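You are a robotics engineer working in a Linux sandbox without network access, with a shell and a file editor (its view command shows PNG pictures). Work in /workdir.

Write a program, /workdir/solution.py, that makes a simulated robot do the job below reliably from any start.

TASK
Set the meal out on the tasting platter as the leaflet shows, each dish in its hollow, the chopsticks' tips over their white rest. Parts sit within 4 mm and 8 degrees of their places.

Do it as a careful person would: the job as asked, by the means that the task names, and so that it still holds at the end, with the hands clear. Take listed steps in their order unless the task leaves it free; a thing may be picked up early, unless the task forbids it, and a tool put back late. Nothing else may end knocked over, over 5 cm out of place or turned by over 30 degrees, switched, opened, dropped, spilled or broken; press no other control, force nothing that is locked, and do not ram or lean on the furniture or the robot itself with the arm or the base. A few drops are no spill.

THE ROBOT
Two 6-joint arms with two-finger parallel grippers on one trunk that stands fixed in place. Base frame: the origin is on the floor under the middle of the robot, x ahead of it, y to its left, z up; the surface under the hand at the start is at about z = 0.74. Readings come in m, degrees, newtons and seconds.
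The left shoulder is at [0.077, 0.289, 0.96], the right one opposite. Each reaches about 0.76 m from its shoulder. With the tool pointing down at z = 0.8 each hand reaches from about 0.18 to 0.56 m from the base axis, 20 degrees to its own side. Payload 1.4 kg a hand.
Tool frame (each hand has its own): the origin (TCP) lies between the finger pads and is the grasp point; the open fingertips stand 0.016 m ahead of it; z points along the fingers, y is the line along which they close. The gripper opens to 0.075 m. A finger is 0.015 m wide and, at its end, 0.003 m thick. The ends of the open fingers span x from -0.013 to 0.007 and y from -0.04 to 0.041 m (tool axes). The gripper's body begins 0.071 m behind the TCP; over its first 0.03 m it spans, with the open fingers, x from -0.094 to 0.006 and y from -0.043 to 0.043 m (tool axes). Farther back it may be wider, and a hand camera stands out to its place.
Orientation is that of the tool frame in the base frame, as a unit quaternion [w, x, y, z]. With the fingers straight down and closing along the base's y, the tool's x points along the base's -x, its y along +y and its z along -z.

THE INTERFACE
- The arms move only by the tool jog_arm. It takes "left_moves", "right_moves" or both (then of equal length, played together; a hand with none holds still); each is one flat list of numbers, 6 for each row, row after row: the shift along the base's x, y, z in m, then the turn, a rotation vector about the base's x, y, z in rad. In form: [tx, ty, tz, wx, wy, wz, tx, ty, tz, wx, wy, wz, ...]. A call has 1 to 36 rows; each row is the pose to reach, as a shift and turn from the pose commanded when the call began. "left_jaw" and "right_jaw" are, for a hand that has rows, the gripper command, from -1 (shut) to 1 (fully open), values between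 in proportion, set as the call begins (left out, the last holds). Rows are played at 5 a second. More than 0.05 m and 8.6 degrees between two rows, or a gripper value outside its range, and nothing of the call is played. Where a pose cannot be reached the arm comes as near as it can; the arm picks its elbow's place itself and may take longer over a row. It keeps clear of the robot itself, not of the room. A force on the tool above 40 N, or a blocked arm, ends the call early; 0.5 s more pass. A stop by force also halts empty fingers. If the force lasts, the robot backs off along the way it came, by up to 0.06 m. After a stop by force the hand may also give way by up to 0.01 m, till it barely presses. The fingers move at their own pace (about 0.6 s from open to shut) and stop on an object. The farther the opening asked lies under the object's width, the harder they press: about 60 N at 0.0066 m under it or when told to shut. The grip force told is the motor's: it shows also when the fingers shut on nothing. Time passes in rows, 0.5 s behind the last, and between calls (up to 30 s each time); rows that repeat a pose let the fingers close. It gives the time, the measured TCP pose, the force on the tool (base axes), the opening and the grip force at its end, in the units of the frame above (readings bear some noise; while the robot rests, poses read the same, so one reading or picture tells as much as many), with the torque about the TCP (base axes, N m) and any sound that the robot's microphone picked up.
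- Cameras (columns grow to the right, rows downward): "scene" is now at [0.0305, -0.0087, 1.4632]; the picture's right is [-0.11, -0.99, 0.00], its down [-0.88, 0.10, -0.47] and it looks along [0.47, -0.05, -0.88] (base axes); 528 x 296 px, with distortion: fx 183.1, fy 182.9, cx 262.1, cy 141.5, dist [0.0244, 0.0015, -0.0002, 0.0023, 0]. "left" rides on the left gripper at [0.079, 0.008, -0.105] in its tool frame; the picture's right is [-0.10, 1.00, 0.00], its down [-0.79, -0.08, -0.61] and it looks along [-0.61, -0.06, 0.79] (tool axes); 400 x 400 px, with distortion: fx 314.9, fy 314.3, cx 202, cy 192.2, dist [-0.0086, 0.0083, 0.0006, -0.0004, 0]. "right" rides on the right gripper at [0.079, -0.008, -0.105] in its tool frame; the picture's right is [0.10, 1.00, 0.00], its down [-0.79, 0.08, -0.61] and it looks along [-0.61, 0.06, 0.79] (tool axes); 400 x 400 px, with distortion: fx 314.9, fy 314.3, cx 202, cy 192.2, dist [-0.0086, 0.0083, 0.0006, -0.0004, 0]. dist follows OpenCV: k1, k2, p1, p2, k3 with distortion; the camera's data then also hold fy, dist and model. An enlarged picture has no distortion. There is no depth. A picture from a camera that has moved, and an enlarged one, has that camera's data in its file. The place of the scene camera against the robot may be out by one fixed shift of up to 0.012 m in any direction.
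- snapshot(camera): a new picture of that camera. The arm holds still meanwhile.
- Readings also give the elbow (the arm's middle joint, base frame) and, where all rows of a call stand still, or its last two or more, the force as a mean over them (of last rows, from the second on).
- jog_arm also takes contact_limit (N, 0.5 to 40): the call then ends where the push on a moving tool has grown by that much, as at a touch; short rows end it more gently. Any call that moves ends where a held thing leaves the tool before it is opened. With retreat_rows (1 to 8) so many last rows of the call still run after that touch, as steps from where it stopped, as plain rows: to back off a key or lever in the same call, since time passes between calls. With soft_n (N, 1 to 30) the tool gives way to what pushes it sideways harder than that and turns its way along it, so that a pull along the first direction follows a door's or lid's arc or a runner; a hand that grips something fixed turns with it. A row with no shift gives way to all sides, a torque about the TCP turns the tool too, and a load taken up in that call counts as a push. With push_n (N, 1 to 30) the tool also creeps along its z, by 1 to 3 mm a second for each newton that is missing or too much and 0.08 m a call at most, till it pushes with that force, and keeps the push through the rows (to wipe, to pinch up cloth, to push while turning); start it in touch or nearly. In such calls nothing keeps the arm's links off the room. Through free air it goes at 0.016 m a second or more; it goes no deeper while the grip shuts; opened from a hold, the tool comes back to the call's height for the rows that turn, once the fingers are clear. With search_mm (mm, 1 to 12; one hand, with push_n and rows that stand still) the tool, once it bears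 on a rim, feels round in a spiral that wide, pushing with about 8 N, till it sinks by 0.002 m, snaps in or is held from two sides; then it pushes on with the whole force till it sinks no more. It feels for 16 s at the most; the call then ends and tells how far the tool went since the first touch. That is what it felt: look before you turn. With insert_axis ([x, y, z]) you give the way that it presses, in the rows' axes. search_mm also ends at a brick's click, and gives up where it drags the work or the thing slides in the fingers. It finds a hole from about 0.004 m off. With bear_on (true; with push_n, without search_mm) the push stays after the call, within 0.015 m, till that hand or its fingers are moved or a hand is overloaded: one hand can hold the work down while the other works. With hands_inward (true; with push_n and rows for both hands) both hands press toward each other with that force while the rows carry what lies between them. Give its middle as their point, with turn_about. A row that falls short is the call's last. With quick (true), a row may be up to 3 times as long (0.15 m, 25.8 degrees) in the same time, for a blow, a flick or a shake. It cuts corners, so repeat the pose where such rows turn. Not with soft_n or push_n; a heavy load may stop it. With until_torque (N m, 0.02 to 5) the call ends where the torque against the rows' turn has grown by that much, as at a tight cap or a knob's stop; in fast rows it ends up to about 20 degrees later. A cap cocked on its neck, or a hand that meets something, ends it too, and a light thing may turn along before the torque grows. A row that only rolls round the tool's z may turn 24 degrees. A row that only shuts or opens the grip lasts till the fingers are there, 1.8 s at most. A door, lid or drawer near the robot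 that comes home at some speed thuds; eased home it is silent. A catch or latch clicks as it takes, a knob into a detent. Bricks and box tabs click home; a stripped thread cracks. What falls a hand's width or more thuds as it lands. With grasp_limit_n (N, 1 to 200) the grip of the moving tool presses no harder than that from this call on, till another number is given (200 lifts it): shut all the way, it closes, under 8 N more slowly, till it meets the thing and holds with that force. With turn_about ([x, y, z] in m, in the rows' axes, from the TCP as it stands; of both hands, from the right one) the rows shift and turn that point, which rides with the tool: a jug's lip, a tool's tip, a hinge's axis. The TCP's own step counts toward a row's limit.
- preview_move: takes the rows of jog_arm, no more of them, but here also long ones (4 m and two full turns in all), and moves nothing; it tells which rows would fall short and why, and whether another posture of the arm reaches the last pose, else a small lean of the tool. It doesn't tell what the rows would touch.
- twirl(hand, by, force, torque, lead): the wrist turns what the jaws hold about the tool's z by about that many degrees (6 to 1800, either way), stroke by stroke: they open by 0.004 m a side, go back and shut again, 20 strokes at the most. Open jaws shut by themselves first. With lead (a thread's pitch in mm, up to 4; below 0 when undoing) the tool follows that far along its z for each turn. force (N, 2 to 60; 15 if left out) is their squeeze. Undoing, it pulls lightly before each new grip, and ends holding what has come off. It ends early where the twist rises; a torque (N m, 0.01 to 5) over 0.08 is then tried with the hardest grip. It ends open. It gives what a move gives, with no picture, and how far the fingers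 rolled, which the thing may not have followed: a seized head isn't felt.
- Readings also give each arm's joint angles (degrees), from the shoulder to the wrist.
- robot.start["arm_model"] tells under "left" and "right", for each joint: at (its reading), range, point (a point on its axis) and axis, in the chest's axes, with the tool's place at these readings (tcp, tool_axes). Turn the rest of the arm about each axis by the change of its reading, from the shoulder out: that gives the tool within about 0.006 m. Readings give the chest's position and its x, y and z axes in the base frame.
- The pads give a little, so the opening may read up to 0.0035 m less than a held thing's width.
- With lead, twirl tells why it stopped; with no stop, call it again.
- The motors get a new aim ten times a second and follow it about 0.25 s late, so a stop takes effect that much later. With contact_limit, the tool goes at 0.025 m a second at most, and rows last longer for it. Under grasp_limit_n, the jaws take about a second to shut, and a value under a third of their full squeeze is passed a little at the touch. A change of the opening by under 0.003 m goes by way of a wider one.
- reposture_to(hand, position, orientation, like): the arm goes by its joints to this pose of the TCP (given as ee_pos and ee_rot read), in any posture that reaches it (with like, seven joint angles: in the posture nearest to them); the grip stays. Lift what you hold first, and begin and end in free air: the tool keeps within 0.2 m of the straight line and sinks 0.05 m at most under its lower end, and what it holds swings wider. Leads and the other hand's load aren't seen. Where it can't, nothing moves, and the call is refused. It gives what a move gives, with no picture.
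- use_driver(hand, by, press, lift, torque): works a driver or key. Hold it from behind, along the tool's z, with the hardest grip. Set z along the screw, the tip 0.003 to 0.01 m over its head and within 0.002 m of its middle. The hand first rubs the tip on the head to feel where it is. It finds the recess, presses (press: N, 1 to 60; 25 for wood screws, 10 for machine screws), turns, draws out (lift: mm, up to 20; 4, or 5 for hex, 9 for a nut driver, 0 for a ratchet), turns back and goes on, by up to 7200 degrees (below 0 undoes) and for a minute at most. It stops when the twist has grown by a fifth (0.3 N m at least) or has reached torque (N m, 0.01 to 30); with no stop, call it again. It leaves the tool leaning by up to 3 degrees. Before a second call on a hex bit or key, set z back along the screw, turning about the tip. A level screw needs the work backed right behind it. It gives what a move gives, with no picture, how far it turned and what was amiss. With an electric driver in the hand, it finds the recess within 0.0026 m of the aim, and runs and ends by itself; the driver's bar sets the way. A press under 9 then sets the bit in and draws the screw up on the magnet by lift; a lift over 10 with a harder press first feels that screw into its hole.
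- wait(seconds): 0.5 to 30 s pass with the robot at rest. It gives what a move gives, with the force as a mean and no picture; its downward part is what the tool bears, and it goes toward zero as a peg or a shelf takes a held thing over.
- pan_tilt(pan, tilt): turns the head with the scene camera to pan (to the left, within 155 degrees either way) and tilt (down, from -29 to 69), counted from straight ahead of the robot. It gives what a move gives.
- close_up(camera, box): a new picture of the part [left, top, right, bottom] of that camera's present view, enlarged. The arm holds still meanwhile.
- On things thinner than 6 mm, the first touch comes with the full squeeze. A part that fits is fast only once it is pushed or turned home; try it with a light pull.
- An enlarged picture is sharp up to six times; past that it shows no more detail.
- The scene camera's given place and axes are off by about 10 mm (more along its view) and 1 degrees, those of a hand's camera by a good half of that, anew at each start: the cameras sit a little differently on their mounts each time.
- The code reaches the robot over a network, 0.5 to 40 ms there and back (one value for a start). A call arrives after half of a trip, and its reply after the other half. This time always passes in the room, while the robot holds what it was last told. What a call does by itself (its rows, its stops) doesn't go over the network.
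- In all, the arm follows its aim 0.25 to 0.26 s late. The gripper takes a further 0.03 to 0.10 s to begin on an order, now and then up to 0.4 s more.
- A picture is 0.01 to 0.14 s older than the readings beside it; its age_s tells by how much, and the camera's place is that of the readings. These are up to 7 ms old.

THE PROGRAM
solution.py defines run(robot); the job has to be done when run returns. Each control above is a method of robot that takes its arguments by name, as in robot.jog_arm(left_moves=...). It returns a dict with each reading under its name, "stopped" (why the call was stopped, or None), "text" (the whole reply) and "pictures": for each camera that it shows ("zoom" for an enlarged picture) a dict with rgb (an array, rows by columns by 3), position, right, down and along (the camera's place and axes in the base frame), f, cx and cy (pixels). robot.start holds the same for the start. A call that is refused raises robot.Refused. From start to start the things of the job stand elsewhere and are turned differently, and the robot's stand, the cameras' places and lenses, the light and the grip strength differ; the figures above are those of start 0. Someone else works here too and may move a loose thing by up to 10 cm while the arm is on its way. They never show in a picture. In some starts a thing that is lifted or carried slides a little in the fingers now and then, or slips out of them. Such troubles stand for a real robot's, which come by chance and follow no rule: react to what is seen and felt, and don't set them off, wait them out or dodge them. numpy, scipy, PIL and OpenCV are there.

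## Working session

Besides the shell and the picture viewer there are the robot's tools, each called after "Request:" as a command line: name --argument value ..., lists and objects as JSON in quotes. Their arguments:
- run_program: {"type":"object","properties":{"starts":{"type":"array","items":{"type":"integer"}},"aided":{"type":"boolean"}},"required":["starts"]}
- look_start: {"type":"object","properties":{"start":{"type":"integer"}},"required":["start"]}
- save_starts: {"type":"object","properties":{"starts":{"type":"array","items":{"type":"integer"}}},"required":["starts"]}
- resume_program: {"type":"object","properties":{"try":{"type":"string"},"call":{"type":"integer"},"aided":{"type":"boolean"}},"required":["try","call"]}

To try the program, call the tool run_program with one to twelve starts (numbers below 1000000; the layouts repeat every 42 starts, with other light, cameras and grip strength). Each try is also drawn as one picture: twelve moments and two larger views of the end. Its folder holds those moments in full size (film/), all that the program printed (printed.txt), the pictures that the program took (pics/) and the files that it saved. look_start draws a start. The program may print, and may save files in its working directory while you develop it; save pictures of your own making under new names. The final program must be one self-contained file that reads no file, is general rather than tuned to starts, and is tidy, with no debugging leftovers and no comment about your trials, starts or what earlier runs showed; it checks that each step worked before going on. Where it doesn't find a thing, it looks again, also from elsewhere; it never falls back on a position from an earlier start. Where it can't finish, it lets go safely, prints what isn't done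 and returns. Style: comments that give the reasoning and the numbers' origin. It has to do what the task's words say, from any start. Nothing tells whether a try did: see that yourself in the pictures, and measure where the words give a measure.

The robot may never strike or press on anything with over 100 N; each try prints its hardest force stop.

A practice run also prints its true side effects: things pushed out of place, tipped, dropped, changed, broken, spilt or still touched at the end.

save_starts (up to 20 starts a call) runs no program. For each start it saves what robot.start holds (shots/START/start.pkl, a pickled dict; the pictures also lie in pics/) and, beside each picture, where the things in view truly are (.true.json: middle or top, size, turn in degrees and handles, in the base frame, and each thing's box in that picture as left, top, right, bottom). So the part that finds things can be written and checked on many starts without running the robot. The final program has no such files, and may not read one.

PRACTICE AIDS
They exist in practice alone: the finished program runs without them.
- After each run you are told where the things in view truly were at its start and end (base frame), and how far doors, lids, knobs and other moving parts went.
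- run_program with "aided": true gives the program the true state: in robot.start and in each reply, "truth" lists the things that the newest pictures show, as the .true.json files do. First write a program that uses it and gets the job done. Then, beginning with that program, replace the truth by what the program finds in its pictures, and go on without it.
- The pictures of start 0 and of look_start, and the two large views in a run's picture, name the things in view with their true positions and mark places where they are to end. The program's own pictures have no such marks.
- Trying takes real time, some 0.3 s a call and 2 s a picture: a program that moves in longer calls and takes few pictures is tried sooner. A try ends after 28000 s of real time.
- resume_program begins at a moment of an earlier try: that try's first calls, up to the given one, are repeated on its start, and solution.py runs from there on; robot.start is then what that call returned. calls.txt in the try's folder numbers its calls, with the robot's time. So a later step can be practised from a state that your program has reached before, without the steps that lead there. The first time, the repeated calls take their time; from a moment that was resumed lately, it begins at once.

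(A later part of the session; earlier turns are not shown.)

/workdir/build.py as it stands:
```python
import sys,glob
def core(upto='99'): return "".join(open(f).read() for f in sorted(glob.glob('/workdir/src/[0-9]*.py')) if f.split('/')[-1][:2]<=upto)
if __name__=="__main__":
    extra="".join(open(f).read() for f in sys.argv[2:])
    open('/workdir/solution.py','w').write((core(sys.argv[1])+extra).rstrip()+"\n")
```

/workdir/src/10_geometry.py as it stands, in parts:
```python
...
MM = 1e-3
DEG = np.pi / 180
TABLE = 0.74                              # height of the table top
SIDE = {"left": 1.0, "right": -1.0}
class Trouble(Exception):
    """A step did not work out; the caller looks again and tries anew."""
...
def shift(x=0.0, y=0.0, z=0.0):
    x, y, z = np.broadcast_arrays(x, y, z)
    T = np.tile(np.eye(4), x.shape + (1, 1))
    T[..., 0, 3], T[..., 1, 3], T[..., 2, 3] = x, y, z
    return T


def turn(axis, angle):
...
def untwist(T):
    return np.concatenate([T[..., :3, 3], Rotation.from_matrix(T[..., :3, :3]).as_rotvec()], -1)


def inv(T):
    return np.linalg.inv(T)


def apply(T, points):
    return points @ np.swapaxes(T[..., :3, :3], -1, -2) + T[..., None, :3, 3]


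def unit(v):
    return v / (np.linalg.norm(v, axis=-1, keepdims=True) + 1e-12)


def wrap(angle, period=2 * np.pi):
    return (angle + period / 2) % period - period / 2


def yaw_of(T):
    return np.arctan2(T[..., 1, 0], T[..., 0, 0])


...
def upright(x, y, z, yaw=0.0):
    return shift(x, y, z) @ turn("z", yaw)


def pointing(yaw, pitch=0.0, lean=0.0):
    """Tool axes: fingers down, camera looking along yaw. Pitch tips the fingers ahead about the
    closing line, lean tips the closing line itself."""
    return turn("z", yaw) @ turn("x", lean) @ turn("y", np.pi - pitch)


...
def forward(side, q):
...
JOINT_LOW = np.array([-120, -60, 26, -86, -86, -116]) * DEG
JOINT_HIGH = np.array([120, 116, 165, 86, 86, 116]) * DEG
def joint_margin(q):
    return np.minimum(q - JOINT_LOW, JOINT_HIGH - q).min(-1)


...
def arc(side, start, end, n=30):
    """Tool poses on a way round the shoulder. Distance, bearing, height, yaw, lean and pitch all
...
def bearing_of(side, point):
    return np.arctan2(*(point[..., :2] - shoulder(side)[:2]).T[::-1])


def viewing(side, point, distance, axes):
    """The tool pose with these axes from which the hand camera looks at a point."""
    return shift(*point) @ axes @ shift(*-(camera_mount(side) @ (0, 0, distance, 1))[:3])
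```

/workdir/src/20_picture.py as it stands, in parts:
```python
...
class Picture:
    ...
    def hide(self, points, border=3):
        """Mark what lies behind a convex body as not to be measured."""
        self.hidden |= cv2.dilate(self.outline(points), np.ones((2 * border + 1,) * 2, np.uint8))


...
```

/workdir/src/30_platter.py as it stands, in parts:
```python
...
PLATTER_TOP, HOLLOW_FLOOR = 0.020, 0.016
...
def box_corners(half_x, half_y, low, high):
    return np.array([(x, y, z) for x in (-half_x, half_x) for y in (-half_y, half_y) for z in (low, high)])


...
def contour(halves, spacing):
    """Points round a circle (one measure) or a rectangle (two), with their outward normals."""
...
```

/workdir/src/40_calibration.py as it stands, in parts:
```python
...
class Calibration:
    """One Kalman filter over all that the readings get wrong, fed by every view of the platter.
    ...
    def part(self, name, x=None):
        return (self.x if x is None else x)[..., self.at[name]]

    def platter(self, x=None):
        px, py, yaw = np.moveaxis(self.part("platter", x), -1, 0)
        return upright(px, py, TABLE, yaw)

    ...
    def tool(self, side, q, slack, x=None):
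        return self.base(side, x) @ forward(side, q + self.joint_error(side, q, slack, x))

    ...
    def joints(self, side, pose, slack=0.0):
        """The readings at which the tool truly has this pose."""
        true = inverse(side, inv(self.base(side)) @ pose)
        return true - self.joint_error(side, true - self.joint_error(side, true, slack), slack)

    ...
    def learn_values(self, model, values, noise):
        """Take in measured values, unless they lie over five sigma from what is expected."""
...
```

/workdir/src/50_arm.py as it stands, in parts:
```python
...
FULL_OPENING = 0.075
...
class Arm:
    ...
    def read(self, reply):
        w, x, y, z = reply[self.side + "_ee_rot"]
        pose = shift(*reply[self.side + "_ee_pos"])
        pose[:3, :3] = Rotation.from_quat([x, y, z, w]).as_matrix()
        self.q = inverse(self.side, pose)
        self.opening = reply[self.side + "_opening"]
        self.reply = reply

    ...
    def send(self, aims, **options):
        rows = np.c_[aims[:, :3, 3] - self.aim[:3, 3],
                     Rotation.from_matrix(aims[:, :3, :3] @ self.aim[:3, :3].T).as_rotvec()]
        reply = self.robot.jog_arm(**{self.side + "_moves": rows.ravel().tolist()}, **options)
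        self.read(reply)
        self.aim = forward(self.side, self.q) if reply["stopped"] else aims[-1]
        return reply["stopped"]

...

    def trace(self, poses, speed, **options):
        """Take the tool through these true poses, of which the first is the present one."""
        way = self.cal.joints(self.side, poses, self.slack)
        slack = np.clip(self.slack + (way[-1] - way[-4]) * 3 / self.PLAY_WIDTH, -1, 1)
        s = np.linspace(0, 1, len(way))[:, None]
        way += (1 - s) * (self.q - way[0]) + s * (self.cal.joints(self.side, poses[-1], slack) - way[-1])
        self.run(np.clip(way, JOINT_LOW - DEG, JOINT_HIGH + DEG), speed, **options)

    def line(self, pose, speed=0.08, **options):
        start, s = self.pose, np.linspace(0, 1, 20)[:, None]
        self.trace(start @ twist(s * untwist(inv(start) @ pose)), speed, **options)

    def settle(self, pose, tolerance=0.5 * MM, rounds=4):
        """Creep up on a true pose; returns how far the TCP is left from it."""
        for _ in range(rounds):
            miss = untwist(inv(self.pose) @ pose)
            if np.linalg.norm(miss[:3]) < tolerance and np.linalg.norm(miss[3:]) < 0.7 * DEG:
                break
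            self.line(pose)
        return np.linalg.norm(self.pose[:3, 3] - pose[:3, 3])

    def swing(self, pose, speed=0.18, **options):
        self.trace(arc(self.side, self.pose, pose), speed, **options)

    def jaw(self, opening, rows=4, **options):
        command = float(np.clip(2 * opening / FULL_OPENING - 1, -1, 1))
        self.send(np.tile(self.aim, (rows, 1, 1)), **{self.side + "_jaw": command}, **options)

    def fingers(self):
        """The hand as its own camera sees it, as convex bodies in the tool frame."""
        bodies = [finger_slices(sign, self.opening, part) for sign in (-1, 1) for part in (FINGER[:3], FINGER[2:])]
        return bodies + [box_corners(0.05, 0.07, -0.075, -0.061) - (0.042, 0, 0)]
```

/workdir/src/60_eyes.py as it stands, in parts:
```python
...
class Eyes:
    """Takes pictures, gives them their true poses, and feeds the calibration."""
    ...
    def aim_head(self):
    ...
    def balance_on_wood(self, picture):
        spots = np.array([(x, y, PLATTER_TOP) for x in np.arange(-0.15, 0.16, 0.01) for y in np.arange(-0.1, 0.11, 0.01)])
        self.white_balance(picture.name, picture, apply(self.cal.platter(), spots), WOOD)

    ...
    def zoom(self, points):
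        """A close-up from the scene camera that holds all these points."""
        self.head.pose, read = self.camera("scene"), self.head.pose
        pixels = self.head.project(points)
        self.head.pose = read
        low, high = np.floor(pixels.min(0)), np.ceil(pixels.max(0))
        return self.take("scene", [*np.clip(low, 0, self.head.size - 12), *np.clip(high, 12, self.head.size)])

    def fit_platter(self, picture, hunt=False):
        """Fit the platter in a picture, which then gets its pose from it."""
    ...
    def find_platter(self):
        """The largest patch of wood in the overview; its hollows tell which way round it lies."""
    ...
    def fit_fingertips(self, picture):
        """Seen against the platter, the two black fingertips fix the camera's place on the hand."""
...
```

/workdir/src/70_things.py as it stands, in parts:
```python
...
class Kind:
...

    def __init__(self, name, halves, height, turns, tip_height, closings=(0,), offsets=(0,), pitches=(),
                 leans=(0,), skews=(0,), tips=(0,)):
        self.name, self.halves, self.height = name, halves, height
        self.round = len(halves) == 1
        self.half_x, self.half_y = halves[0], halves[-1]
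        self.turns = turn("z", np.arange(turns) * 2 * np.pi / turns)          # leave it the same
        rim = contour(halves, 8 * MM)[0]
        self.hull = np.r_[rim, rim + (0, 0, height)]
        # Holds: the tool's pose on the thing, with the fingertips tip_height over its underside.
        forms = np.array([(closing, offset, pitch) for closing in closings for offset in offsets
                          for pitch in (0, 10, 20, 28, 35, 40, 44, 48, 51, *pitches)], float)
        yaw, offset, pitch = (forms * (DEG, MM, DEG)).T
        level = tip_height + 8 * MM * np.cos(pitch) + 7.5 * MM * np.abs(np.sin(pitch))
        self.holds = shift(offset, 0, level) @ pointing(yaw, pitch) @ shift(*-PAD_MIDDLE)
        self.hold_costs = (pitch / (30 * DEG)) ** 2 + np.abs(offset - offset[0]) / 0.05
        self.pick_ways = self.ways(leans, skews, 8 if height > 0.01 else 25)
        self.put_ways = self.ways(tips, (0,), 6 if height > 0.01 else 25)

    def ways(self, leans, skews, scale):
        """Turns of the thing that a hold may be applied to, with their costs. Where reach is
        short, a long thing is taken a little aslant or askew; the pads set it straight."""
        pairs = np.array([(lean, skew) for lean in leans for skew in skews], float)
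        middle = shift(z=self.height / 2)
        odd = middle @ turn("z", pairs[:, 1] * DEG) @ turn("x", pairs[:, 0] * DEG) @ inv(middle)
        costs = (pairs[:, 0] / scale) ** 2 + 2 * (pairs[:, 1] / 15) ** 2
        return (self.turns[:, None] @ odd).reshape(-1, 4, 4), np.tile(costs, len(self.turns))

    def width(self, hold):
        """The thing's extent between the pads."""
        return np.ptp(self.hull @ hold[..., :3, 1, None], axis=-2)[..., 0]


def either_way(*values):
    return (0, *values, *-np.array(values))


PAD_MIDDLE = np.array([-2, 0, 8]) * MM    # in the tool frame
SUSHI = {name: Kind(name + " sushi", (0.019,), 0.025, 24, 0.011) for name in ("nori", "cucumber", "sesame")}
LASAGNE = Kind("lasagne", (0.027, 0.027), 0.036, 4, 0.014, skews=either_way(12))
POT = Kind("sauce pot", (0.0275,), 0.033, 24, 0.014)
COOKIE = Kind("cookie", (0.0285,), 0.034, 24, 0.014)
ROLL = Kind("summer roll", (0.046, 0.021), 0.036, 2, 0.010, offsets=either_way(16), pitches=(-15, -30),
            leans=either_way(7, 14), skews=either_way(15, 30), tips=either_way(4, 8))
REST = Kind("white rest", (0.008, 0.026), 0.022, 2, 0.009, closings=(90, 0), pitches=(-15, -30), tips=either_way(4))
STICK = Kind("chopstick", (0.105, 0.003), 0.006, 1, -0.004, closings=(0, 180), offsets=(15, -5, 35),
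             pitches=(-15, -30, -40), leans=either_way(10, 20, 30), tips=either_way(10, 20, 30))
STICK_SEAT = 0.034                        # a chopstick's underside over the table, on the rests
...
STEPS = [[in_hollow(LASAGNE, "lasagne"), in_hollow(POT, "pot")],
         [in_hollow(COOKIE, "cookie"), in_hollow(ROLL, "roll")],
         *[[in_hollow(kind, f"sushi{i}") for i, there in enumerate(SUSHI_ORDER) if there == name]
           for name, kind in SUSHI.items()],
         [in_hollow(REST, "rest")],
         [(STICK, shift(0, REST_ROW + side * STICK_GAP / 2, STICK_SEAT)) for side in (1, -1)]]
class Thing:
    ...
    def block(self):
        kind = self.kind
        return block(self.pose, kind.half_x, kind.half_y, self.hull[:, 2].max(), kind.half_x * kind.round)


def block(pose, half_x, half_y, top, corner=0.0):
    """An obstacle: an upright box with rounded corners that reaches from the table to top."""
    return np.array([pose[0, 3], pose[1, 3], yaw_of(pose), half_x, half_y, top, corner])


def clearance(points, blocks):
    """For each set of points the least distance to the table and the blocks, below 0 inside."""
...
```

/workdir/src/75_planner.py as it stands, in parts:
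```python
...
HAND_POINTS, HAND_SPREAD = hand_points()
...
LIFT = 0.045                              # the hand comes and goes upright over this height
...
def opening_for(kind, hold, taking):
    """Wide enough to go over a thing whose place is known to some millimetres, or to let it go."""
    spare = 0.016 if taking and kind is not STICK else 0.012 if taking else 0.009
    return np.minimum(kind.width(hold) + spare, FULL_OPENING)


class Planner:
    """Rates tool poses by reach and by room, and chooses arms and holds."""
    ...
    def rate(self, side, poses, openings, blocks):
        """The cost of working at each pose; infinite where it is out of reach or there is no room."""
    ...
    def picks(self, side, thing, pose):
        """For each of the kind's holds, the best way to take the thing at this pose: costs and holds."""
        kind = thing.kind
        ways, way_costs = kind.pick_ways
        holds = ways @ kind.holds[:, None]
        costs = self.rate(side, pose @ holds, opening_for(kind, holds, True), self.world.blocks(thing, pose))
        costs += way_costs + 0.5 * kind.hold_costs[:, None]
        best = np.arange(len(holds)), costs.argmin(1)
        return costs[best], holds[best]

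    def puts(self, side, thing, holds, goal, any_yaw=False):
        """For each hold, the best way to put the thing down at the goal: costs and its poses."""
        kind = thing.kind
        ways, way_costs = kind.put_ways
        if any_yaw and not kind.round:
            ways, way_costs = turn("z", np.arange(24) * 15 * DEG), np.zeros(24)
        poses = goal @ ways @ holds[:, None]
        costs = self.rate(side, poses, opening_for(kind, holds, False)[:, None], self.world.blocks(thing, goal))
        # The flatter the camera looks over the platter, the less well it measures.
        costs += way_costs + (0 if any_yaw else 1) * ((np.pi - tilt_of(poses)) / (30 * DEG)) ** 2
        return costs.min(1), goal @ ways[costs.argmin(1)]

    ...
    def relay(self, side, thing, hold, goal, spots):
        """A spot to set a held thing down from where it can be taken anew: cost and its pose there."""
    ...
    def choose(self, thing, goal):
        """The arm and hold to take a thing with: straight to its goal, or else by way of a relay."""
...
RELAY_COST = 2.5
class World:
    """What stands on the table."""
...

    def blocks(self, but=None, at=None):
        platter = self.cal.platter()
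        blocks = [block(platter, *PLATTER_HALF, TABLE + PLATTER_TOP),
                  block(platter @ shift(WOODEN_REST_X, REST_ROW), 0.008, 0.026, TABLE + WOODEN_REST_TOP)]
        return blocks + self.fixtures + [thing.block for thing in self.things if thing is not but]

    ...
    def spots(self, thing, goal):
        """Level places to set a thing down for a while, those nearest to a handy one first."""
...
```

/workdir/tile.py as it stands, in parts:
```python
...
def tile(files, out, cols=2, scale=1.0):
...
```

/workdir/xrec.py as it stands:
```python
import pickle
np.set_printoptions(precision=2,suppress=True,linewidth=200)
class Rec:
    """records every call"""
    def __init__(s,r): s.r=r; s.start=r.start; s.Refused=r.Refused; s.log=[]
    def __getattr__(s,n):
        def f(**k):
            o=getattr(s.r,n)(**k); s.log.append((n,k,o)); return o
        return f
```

```bash
cd /workdir && python3 - <<'EOF'
p='src/70_things.py'; s=open(p).read()
a=s.index("    def __init__(self, name, halves"); b=s.index("    def width(")
s=s[:a]+'''    def __init__(self, name, halves, height, turns, tip_height, closings=(0,), offsets=(0,), pitches=(),
                 leans=(0,), skews=(0,), tips=(0,)):
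        self.name, self.halves, self.height = name, halves, height
        self.round = len(halves) == 1
        self.half_x, self.half_y = halves[0], halves[-1]
        rim = contour(halves, 8 * MM)[0]
        self.hull = np.r_[rim, rim + (0, 0, height)]
        # Holds: the tool's pose on the thing, with the fingertips tip_height over its underside.
        forms = np.array([(closing, offset, pitch, lean) for closing in closings for offset in offsets
                          for pitch in (0, 10, 20, 28, 35, 40, 44, 48, 51, *pitches) for lean in leans], float)
        yaw, offset, pitch, lean = (forms * (DEG, MM, DEG, DEG)).T
        self.rise = height - tip_height + 6 * MM          # takes the fingertips clear of its top
        level = (tip_height + 8 * MM * np.cos(pitch) + 7.5 * MM * np.abs(np.sin(pitch))
                 + self.half_y * np.abs(np.sin(lean)))
        self.holds = shift(offset, 0, level) @ pointing(yaw, pitch, lean) @ shift(*-PAD_MIDDLE)
        self.hold_costs = (pitch / (42 * DEG)) ** 2 + (lean / (10 * DEG)) ** 2 + np.abs(offset - offset[0]) / 0.1
        # Where reach is short, a thing is taken askew, and the pads set it straight; or it is put
        # down tipped about its length, and settles. A chopstick does not mind how it is rolled.
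        self.turns = turn("z", np.arange(turns) * 2 * np.pi / turns)
        slim = height < 0.01
        self.pick_ways = self.ways(tips if slim else (0,), skews, 25)
        self.put_ways = self.ways(tips, (0,), 25 if slim else 6)

    def ways(self, tips, skews, scale):
        """Turns of the thing that a hold may be applied to, with their costs."""
        tip, skew = np.array([(tip, skew) for tip in tips for skew in skews], float).T
        middle = shift(z=self.height / 2 if self.height < 0.01 else 0)
        odd = middle @ turn("z", skew * DEG) @ turn("x", tip * DEG) @ inv(middle)
        costs = (tip / scale) ** 2 + 2 * (skew / 15) ** 2
        return (self.turns[:, None] @ odd).reshape(-1, 4, 4), np.tile(costs, len(self.turns))

'''+s[b:]
s=s.replace("leans=either_way(7, 14), skews","leans=either_way(6, 11), skews").replace("pitches=(-15, -30, -40), leans=either_way(10, 20, 30), tips","pitches=(-15, -30, -40), tips")
open(p,'w').write(s)
p='src/75_planner.py'; s=open(p).read()
s=s.replace("way_costs + 0.5 * kind.hold_costs","way_costs + kind.hold_costs").replace("self.world.blocks(thing, pose)","self.world.blocks(thing)").replace("self.world.blocks(thing, goal)","self.world.blocks(thing)").replace("def blocks(self, but=None, at=None)","def blocks(self, but=None)")
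s=s.replace("def puts(self, side, thing, holds, goal, any_yaw=False):","def puts(self, side, thing, holds, goal, any_yaw=False, near=None):")
s=s.replace("        return costs.min(1), goal @ ways","""        if near is not None:
            costs += np.linalg.norm((poses - near)[..., :3, :3], axis=(-2, -1))
        return costs.min(1), goal @ ways""")
open(p,'w').write(s)
p='src/50_arm.py'; s=open(p).read()
a=s.index("    def trace("); b=s.index("    def line(")
s=s[:a]+'''    def joints(self, poses):
        return np.clip(self.cal.joints(self.side, poses, self.slack), JOINT_LOW - DEG, JOINT_HIGH + DEG)

    def trace(self, poses, speed, **options):
        """Take the tool through these true poses, of which the first is the present one."""
        way = self.joints(poses)
        slack = np.clip(self.slack + (way[-1] - way[-4]) * 3 / self.PLAY_WIDTH, -1, 1)
        play = self.cal.part((self.side, "play")) * (slack - self.slack)
        s = np.linspace(0, 1, len(way))[:, None]
        self.run(way + (1 - s) * (self.q - way[0]) + s * play, speed, **options)

'''+s[b:]
a=s.index("    def settle("); b=s.index("    def swing(")
s=s[:a]+'''    def miss(self, pose):
        return self.pose[:3, 3] - pose[:3, 3]

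'''+s[b:]
a=s.index("    def jaw("); b=s.index("    def fingers(")
s=s[:a]+'''    def jaw(self, opening, rows=4, **options):
        """Work the fingers. The joints are eased to the middle of their bands, so none slips."""
        command = float(np.clip(2 * opening / FULL_OPENING - 1, -1, 1))
        aim = forward(self.side, self.q + self.droop)
        self.send(np.tile(aim, (rows, 1, 1)), **{self.side + "_jaw": command}, **options)

'''+s[b:]
open(p,'w').write(s)
EOF
cat > src/90_job.py <<'EOF'
# ---------------------------------------------------------------- the job

GRIP_FORCE = 12.0                         # ample for 100 g, and gentle on food
# Views of the platter that turn every joint: yaw from the bearing, pitch, lean, distance.
CALIBRATION_VIEWS = [(0, 0, 0, 0.33), (-45, 0, 0, 0.28), (45, 0, 0, 0.28), (0, 25, 0, 0.30),
                     (0, 0, 20, 0.26), (0, 0, -20, 0.26), (-75, 0, 0, 0.24), (75, 0, 0, 0.24), (0, 35, 0, 0.2)]


def parked(side):
    """Out of the scene camera's way and of the other arm's."""
    return shift(0.14, 0.53 * SIDE[side], 1.0) @ pointing(70 * DEG * SIDE[side])


def raised(pose, height):
    return shift(z=height) @ pose


class Job:
    def __init__(self, robot):
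        self.cal = Calibration()
        self.arms = {side: Arm(robot, side, self.cal) for side in SIDE}
        self.eyes = Eyes(robot, self.cal, self.arms)
        self.world = World(self.cal)
        self.planner = Planner(self.cal, self.world)
        self.sight = Sight(self.eyes, self.world)

    # ------------------------------------------------ getting about

    def travel(self, arm, pose, thing=None, hold=None):
        """Up as far as the things on the way call for, round the shoulder, and down to the pose."""
        points = HAND_POINTS + HAND_SPREAD * arm.opening
        if thing:
            points = np.r_[points, apply(inv(hold), thing.kind.hull)]
        blocks, here = self.world.blocks(thing), arm.pose
        for z in np.arange(min(here[2, 3], pose[2, 3]), 1.01, 0.01):
            start, end = (raised(T, max(z - T[2, 3], 0)) for T in (here, pose))
            way = self.cal.tool(arm.side, arm.joints(arc(arm.side, start, end)), arm.slack)
            near = np.linalg.norm(start[:3, 3] - end[:3, 3]) < 0.03
            if clearance(apply(way, points), blocks).min() > (4 if near else 12) * MM:
                break
        else:
            raise Trouble(f"the {arm.side} hand has no free way")
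        if start[2, 3] > here[2, 3] + 2 * MM:
            arm.line(start)
        arm.swing(end, 0.13 if thing else 0.2)
        if end[2, 3] > pose[2, 3] + 2 * MM:
            arm.line(pose, 0.06)

    def park(self, *sides):
        for side in sides:
            arm = self.arms[side]
            if np.linalg.norm(arm.miss(parked(side))) > 0.05:
                self.travel(arm, parked(side))

    def use(self, side):
        self.park(*(other for other in SIDE if other != side))
        return self.arms[side]

    # ------------------------------------------------ getting ready

    def calibrate(self, side):
        arm, seen, tips = self.use(side), 0, 0
        middle = self.cal.platter()[:3, 3] + (0, 0.03 * SIDE[side], PLATTER_TOP)
        for yaw, pitch, lean, distance in CALIBRATION_VIEWS:
            axes = pointing(bearing_of(side, middle) + yaw * DEG, pitch * DEG, lean * DEG)
            pose = viewing(side, middle, distance, axes)
            if joint_margin(self.cal.joints(side, pose)) < 0 or (pose[2, 3] < TABLE + 0.1 and seen < 3):
                continue
            self.travel(arm, pose)
            picture = self.eyes.take(side)
            if seen < 2:
                self.eyes.balance_on_wood(picture)
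            tips += self.eyes.fit_fingertips(picture)
            seen += self.eyes.fit_platter(picture, hunt=seen < 5).good
        self.note("calibrated", side, seen, tips)

    # ------------------------------------------------ taking a thing

    def take(self, arm, thing, hold):
        """Returns the hold that the thing truly is in."""
        kind = thing.kind
        opening = opening_for(kind, hold, True)
        arm.jaw(FULL_OPENING, rows=1)
        self.travel(arm, raised(thing.pose @ hold @ shift(z=-0.02), 0.09 if kind is STICK else LIFT))
        self.sight.locate(thing, arm, 10 * MM)
        arm.jaw(opening, rows=1)
        self.travel(arm, raised(thing.pose @ hold, kind.rise))
        self.sight.locate(thing, arm, 2 * MM)
        grasp = thing.pose @ hold
        if not np.isfinite(self.planner.rate(arm.side, grasp[None], opening, self.world.blocks(thing))[0]):
            self.note("tight grasp")
        if np.linalg.norm(arm.miss(grasp)[:2]) > 3 * MM:
            arm.line(raised(grasp, kind.rise), 0.04)
        arm.line(raised(grasp, 5 * MM), 0.04)
        for _ in range(3):
            arm.line(grasp, 0.02)
            self.note("at grasp", arm.miss(grasp) * 1e3)
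            if abs(arm.miss(grasp)[2]) < 2.2 * MM:
                break
        if arm.miss(grasp)[2] > 5 * MM:
            raise Trouble(f"the fingers do not get down beside the {kind.name}")
        arm.jaw(0, rows=7, grasp_limit_n=GRIP_FORCE)
        self.note("grip", arm.opening, arm.reply[arm.side + "_grip_force"])
        hold = squared(kind, inv(thing.pose) @ arm.pose)
        if abs(arm.opening - 2 * min(kind.halves if kind is not REST else [kind.width(hold) / 2])) > 6 * MM:
            raise Trouble(f"the fingers did not close on the {kind.name}")
        arm.line(raised(arm.pose, 0.02), 0.04)
        return self.sight.in_hand(thing, arm, hold)

    # ------------------------------------------------ putting it down

    def put(self, arm, thing, hold, goal, any_yaw=False):
        """Set the held thing down at the goal, which is given on the platter."""
        kind = thing.kind

        def target(near):
            cost, pose = self.planner.puts(arm.side, thing, hold[None], self.cal.platter() @ goal, False, near)
            if not np.isfinite(cost[0]):
                raise Trouble(f"the {kind.name} cannot be put down as it is held")
            return pose[0]

        pose = target(None)
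        self.travel(arm, raised(pose @ hold, 0.017), thing, hold)
        for _ in range(4):
            hold = self.sight.in_hand(thing, arm, hold)
            pose = target(arm.pose)

            def miss():
                return (arm.pose @ inv(hold) - pose)[:3, 3]

            arm.line(raised(pose @ hold, 0.008), 0.02)
            self.note("over", miss() * 1e3)
            if np.linalg.norm(miss()[:2]) < 1.6 * MM:
                arm.line(raised(pose @ hold, -0.0015), 0.015, learn=False)
                self.note("down", miss() * 1e3)
                if miss()[2] > 1.5 * MM:
                    arm.line(raised(pose @ hold, -0.003), 0.015, learn=False)
                    self.note("down again", miss() * 1e3)
                if np.linalg.norm(miss()[:2]) < 2.2 * MM and miss()[2] < 2.5 * MM:
                    break
            arm.line(raised(pose @ hold, 0.017), 0.04)
        else:
            arm.line(raised(pose @ hold, -0.001), 0.015, learn=False)
        thing.pose = self.cal.platter() @ goal @ nearest_turn(kind, inv(self.cal.platter() @ goal) @ pose)
        self.let_go(arm, kind)

    def let_go(self, arm, kind):
        arm.jaw(min(arm.opening + 0.011, FULL_OPENING))
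        arm.line(raised(arm.pose, kind.rise + 0.005), 0.04)

    def serve(self, thing, place):
        kind = thing.kind
        for _ in range(5):
            goal = self.cal.platter() @ place
            cost, side, hold = self.planner.choose(thing, goal)
            self.note("---", kind.name, cost, side)
            if not np.isfinite(cost):
                raise Trouble(f"the {kind.name} is out of reach")
            arm = self.use(side)
            hold = self.take(arm, thing, hold)
            direct = self.planner.puts(side, thing, hold[None], goal)[0][0]
            detour, spot = (np.inf, None) if direct < RELAY_COST + 0.5 else \
                self.planner.relay(side, thing, hold, goal, self.world.spots(thing, goal))
            if direct <= detour + RELAY_COST:
                self.put(arm, thing, hold, place)
            else:
                self.note("relay", direct, detour, spot[:3, 3])
                self.put(arm, thing, hold, inv(self.cal.platter()) @ spot)
            arm.jaw(FULL_OPENING, rows=1)
            arm.line(raised(arm.pose @ shift(z=-0.015), 0.06 if kind is STICK else 0.015))
            self.sight.locate(thing, arm, 2 * MM)
            off, turned = self.offset(thing, place)
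            self.note("put", off * 1e3, turned / DEG)
            if np.linalg.norm(off) < 2.8 * MM and turned < 5 * DEG:
                thing.place = place
                return

    def offset(self, thing, place):
        """How far a thing is from a place on the platter: the shift of its middle, and the turn."""
        error = inv(self.cal.platter() @ place) @ thing.pose
        error = error @ inv(nearest_turn(thing.kind, error))
        middle = np.array([0, 0, thing.kind.height / 2, 1])
        turned = untwist(error)[3:] * (thing.kind is not STICK, 1, not thing.kind.round)
        return (error @ middle - middle)[:3], np.linalg.norm(turned)

    def run(self):
        for side, arm in self.arms.items():
            arm.swing(parked(side))
        self.eyes.aim_head()
        self.eyes.find_platter()
        self.sight.survey()
        for side in ("left", "right"):
            self.calibrate(side)
        for step in STEPS:
            step = list(step)
            while step:
                options = [(self.planner.direct(thing, thing.pose, self.cal.platter() @ place)[0], i, j)
                           for i, (kind, place) in enumerate(step)
                           for j, thing in enumerate(self.world.things) if thing.kind is kind and thing.place is None]
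                _, i, j = min(options)
                try:
                    self.serve(self.world.things[j], step.pop(i)[1])
                except Trouble as trouble:
                    self.note("TROUBLE", trouble)
                    self.recover()
        self.park(*SIDE)


def nearest_turn(kind, pose):
    return kind.turns[np.abs(wrap(yaw_of(kind.turns) - yaw_of(pose))).argmin()]


def squared(kind, hold):
    """The hold after the pads have centred the thing and turned a flat side toward them."""
    closing = hold[:2, 1]
    if not kind.round:
        hold = turn("z", -wrap(np.arctan2(closing[1], closing[0]), np.pi / 2)) @ hold
    closing = unit(hold[:3, 1] * (1, 1, 0))
    return shift(*-closing * (closing @ (hold @ (*PAD_MIDDLE, 1))[:3])) @ hold


EOF
cat > x3.py <<'EOF'
NAMES={'nori':SUSHI['nori'],'cucumber':SUSHI['cucumber'],'sesame':SUSHI['sesame'],'lasagne':LASAGNE,'peanut':POT,'mint':ROLL,'small':COOKIE,'red':STICK}
def kind_of(t): return REST if t['name']=='chopstick rest' else NAMES.get(t['name'].split()[0]) if 'tray' not in t['name'] else None
LOG=open('log.txt','w'); DATA=[]
def note(*a): print(*[np.round(x,3) if isinstance(x,(float,np.ndarray)) else x for x in a],file=LOG,flush=True)
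class Sight:
    def __init__(s,eyes,world): s.eyes=eyes; s.world=world; s.cal=eyes.cal; s.robot=eyes.robot; s.first=True
    def truth(s): return s.robot.log[-1][2].get('truth',[])
    def keep(s,tag,pic,thing=None,arm=None,guess=None):
        DATA.append(dict(tag=tag,call=len(s.robot.log)-1,data=list(s.robot.log[-1][2]['pictures'].values())[0],pose=pic.pose,name=pic.name,gains=s.eyes.gains[pic.name],kind=thing and thing.kind.name,guess=guess,tool=arm and arm.pose,opening=arm and arm.opening,truth=s.truth(),platter=s.cal.platter()))
    def survey(s):
        T={}
        for y0,y1 in((0.62,0.1),(0.25,-0.25),(-0.1,-0.62)):
            for x0,x1 in((0.17,0.47),(0.42,0.8)):
                pic=s.eyes.zoom(np.array([(x,y,z) for x in(x0,x1) for y in(y0,y1) for z in(TABLE,TABLE+.04)])); s.keep('tile',pic)
                for t in s.truth(): T[t['name'],tuple(t['centre'])]=t
        T=list(T.values()); w=s.world; pl=[t for t in T if 'platter' in t['name']][0]
        if s.first:
            P=s.cal.platter(); s.cal.learn_values(lambda x:x[...,:2],np.array(pl['centre'][:2]),0.0004) 
            w.things=[Thing(kind_of(t),upright(*t['centre'][:2],t['centre'][2]-kind_of(t).height/2,t['yaw']*DEG)) for t in T if kind_of(t)]
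            st=[t for t in w.things if t.kind is STICK]; H=st[0].pose.copy(); H[:3,3]=(st[0].pose[:3,3]+st[-1].pose[:3,3])/2; H=H@shift(0.015)
            w.fixtures=[block(H@shift(x),0.008,0.026,TABLE+0.024) for x in(-.055,.055)]+[block(H,.065,.026,TABLE+.008),block(shift(pl['centre'][0]+.30,pl['centre'][1]),.08,.24,1.0)]
            for t in w.things:
                if t.kind is STICK and t is st[1]: continue
                pic=s.eyes.zoom(apply(t.pose,box_corners(t.kind.half_x+.025,t.kind.half_y+.025,0,0.04))); s.keep('zoom',pic,t,None,t.pose)
            s.first=False
        else:
            for t in w.things: t.pose=s.true_pose(t,t.pose,T)
    def true_pose(s,thing,guess,T=None):
        k=thing.kind; c=[t for t in (T or s.truth()) if kind_of(t) is k]
        if not c: note('no truth'); return guess
        mid=(guess@[0,0,k.height/2,1])[:3]; t=min(c,key=lambda t:np.linalg.norm(t['centre']-mid))
        note('   truth-guess',(t['centre']-mid)*1e3,'yaw',wrap(t['yaw']*DEG-yaw_of(guess),2*np.pi/len(k.turns))/DEG,'tilt',t['tilt'])
        yaw=yaw_of(guess)+(0 if k.round else wrap(t['yaw']*DEG-yaw_of(guess),2*np.pi/len(k.turns)))
        return upright(*t['centre'][:2],t['centre'][2]-k.height/2,yaw)
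    def look(s,arm,held=None):
        pic=s.eyes.take(arm.side)
        for t in s.world.things: pic.hide(held[1] if held and t is held[0] else t.hull)
        f=s.eyes.fit_platter(pic)
        if len(f.hits)>40: note('   platter',f.good,f.share,f.hits.sum())
        return pic
    def locate(s,thing,arm,sigma):
        pic=s.look(arm); s.keep('locate',pic,thing,arm,thing.pose); new=s.true_pose(thing,thing.pose)
        far=np.linalg.norm(new[:3,3]-thing.pose[:3,3])>0.02; thing.pose=new
        if far: raise Trouble('moved')
    def in_hand(s,thing,arm,hold):
        pic=s.look(arm,(thing,apply(arm.pose@inv(hold),thing.kind.hull))); guess=arm.pose@inv(hold); s.keep('held',pic,thing,arm,guess)
        new=s.true_pose(thing,guess); new[:3,:3]=guess[:3,:3]; new[:3,3]+=np.array([0,0,thing.kind.height/2])-guess[:3,2]*thing.kind.height/2
        return inv(new)@arm.pose
def recover(s):
    for a in s.arms.values():
        if a.pose[2,3]<0.9:
            a.jaw(min(a.opening+0.012,0.075)); a.line(raised(a.pose,0.05))
    s.park(*SIDE); s.sight.survey()
Job.note=staticmethod(note); Job.recover=recover
def run(robot):
    import traceback
    robot=Rec(robot); job=Job(robot)
    try: job.run(); job.sight.survey(); pic=job.eyes.zoom(apply(job.cal.platter(),box_corners(.2,.14,0,.05))); job.sight.keep('final',pic)
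    except Exception: note(traceback.format_exc()); print(traceback.format_exc()[-600:])
    finally: pickle.dump(DATA,open('data.pkl','wb'))
EOF
python3 plan_test.py | grep -v "^[0-9]* [0-9]*s \(MISSING\)*$" | cut -c1-250; python3 build.py 90 xrec.py x3.py && python3 -c "import solution" && rm log.txt
```

```text
1 6s lasagn 3.3l (-23,p44,l0)(19,p44,l0)
2 6s sauce  3.2r (-1,p44,l-0)(-2,p44,l0); lasagn 3.9r (9,p10,l0)RELAY(d=inf); summer 5.7r (-29,p28,l-11)(67,p28,l-15); cucumb 3.1l (29,p40,l0)(-17,p40,l0)
3 6s lasagn 3.6r (36,p0,l0)RELAY(d=5.4)
4 6s nori s 5.1l (4,p51,l0)RELAY(d=5.5)
5 7s lasagn 3.2r (-5,p0,l0)RELAY(d=inf); summer 4.1r (53,p40,l-6)(63,p40,l-2); MISSING
6 6s cookie 5.8r (60,p51,l0)RELAY(d=6.1); MISSING
7 6s MISSING; nori s 3.1l (-51,p40,l0)(4,p40,l0); cucumb 4.1l (-6,p51,l0)RELAY(d=4.8)
9 4s summer 4.3r (121,p-30,l-6)(-121,p-30,l-6); MISSING; cucumb 4.5l (-1,p48,l0)(29,p48,l0)
11 6s MISSING; nori s 3.4l (-8,p44,l0)(-1,p44,l0); MISSING
12 10s summer 4.4r (76,p40,l-6)(54,p40,l-6); MISSING
13 7s sauce  3.5r (-6,p44,l0)(-2,p44,l0); lasagn 3.9r (31,p0,l0)RELAY(d=inf); summer 4.9r (-58,p-15,l11)(-114,p-15,l15)
14 10s lasagn 3.3r (22,p10,l0)RELAY(d=4.1)
15 8s nori s 4.1l (7,p44,l0)(-22,p44,l0)
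17 11s lasagn 3.3r (10,p44,l0)(-36,p44,l0); summer 6.9r (44,p44,l-6)(55,p43,l-2)
18 8s MISSING; MISSING
```

```bash
cd /workdir && ls && ls src runs && wc -l src/*.py x3.py xrec.py
```

```text
ba.py
ba2.py
build.py
dbg.py
kin.py
kin0.py
lib0.py
mk.py
my
pics
plan_test.py
replay.py
runs
shots
solution.py
src
start0
t.py
t2.py
tile.py
vis0.py
x1.py
x2.py
x3.py
xrec.py
runs:
002_start1
003_start0
004_start1
004_start2
004_start3
004_start9
005_start0
005_start3
006_start0
006_start3
007_start1
008_start1
009_start1

src:
10_geometry.py
20_picture.py
30_platter.py
40_calibration.py
50_arm.py
60_eyes.py
70_things.py
75_planner.py
90_job.py
  163 src/10_geometry.py
  178 src/20_picture.py
   73 src/30_platter.py
  115 src/40_calibration.py
  119 src/50_arm.py
  135 src/60_eyes.py
  111 src/70_things.py
  143 src/75_planner.py
  221 src/90_job.py
   60 x3.py
    9 xrec.py
 1327 total
```

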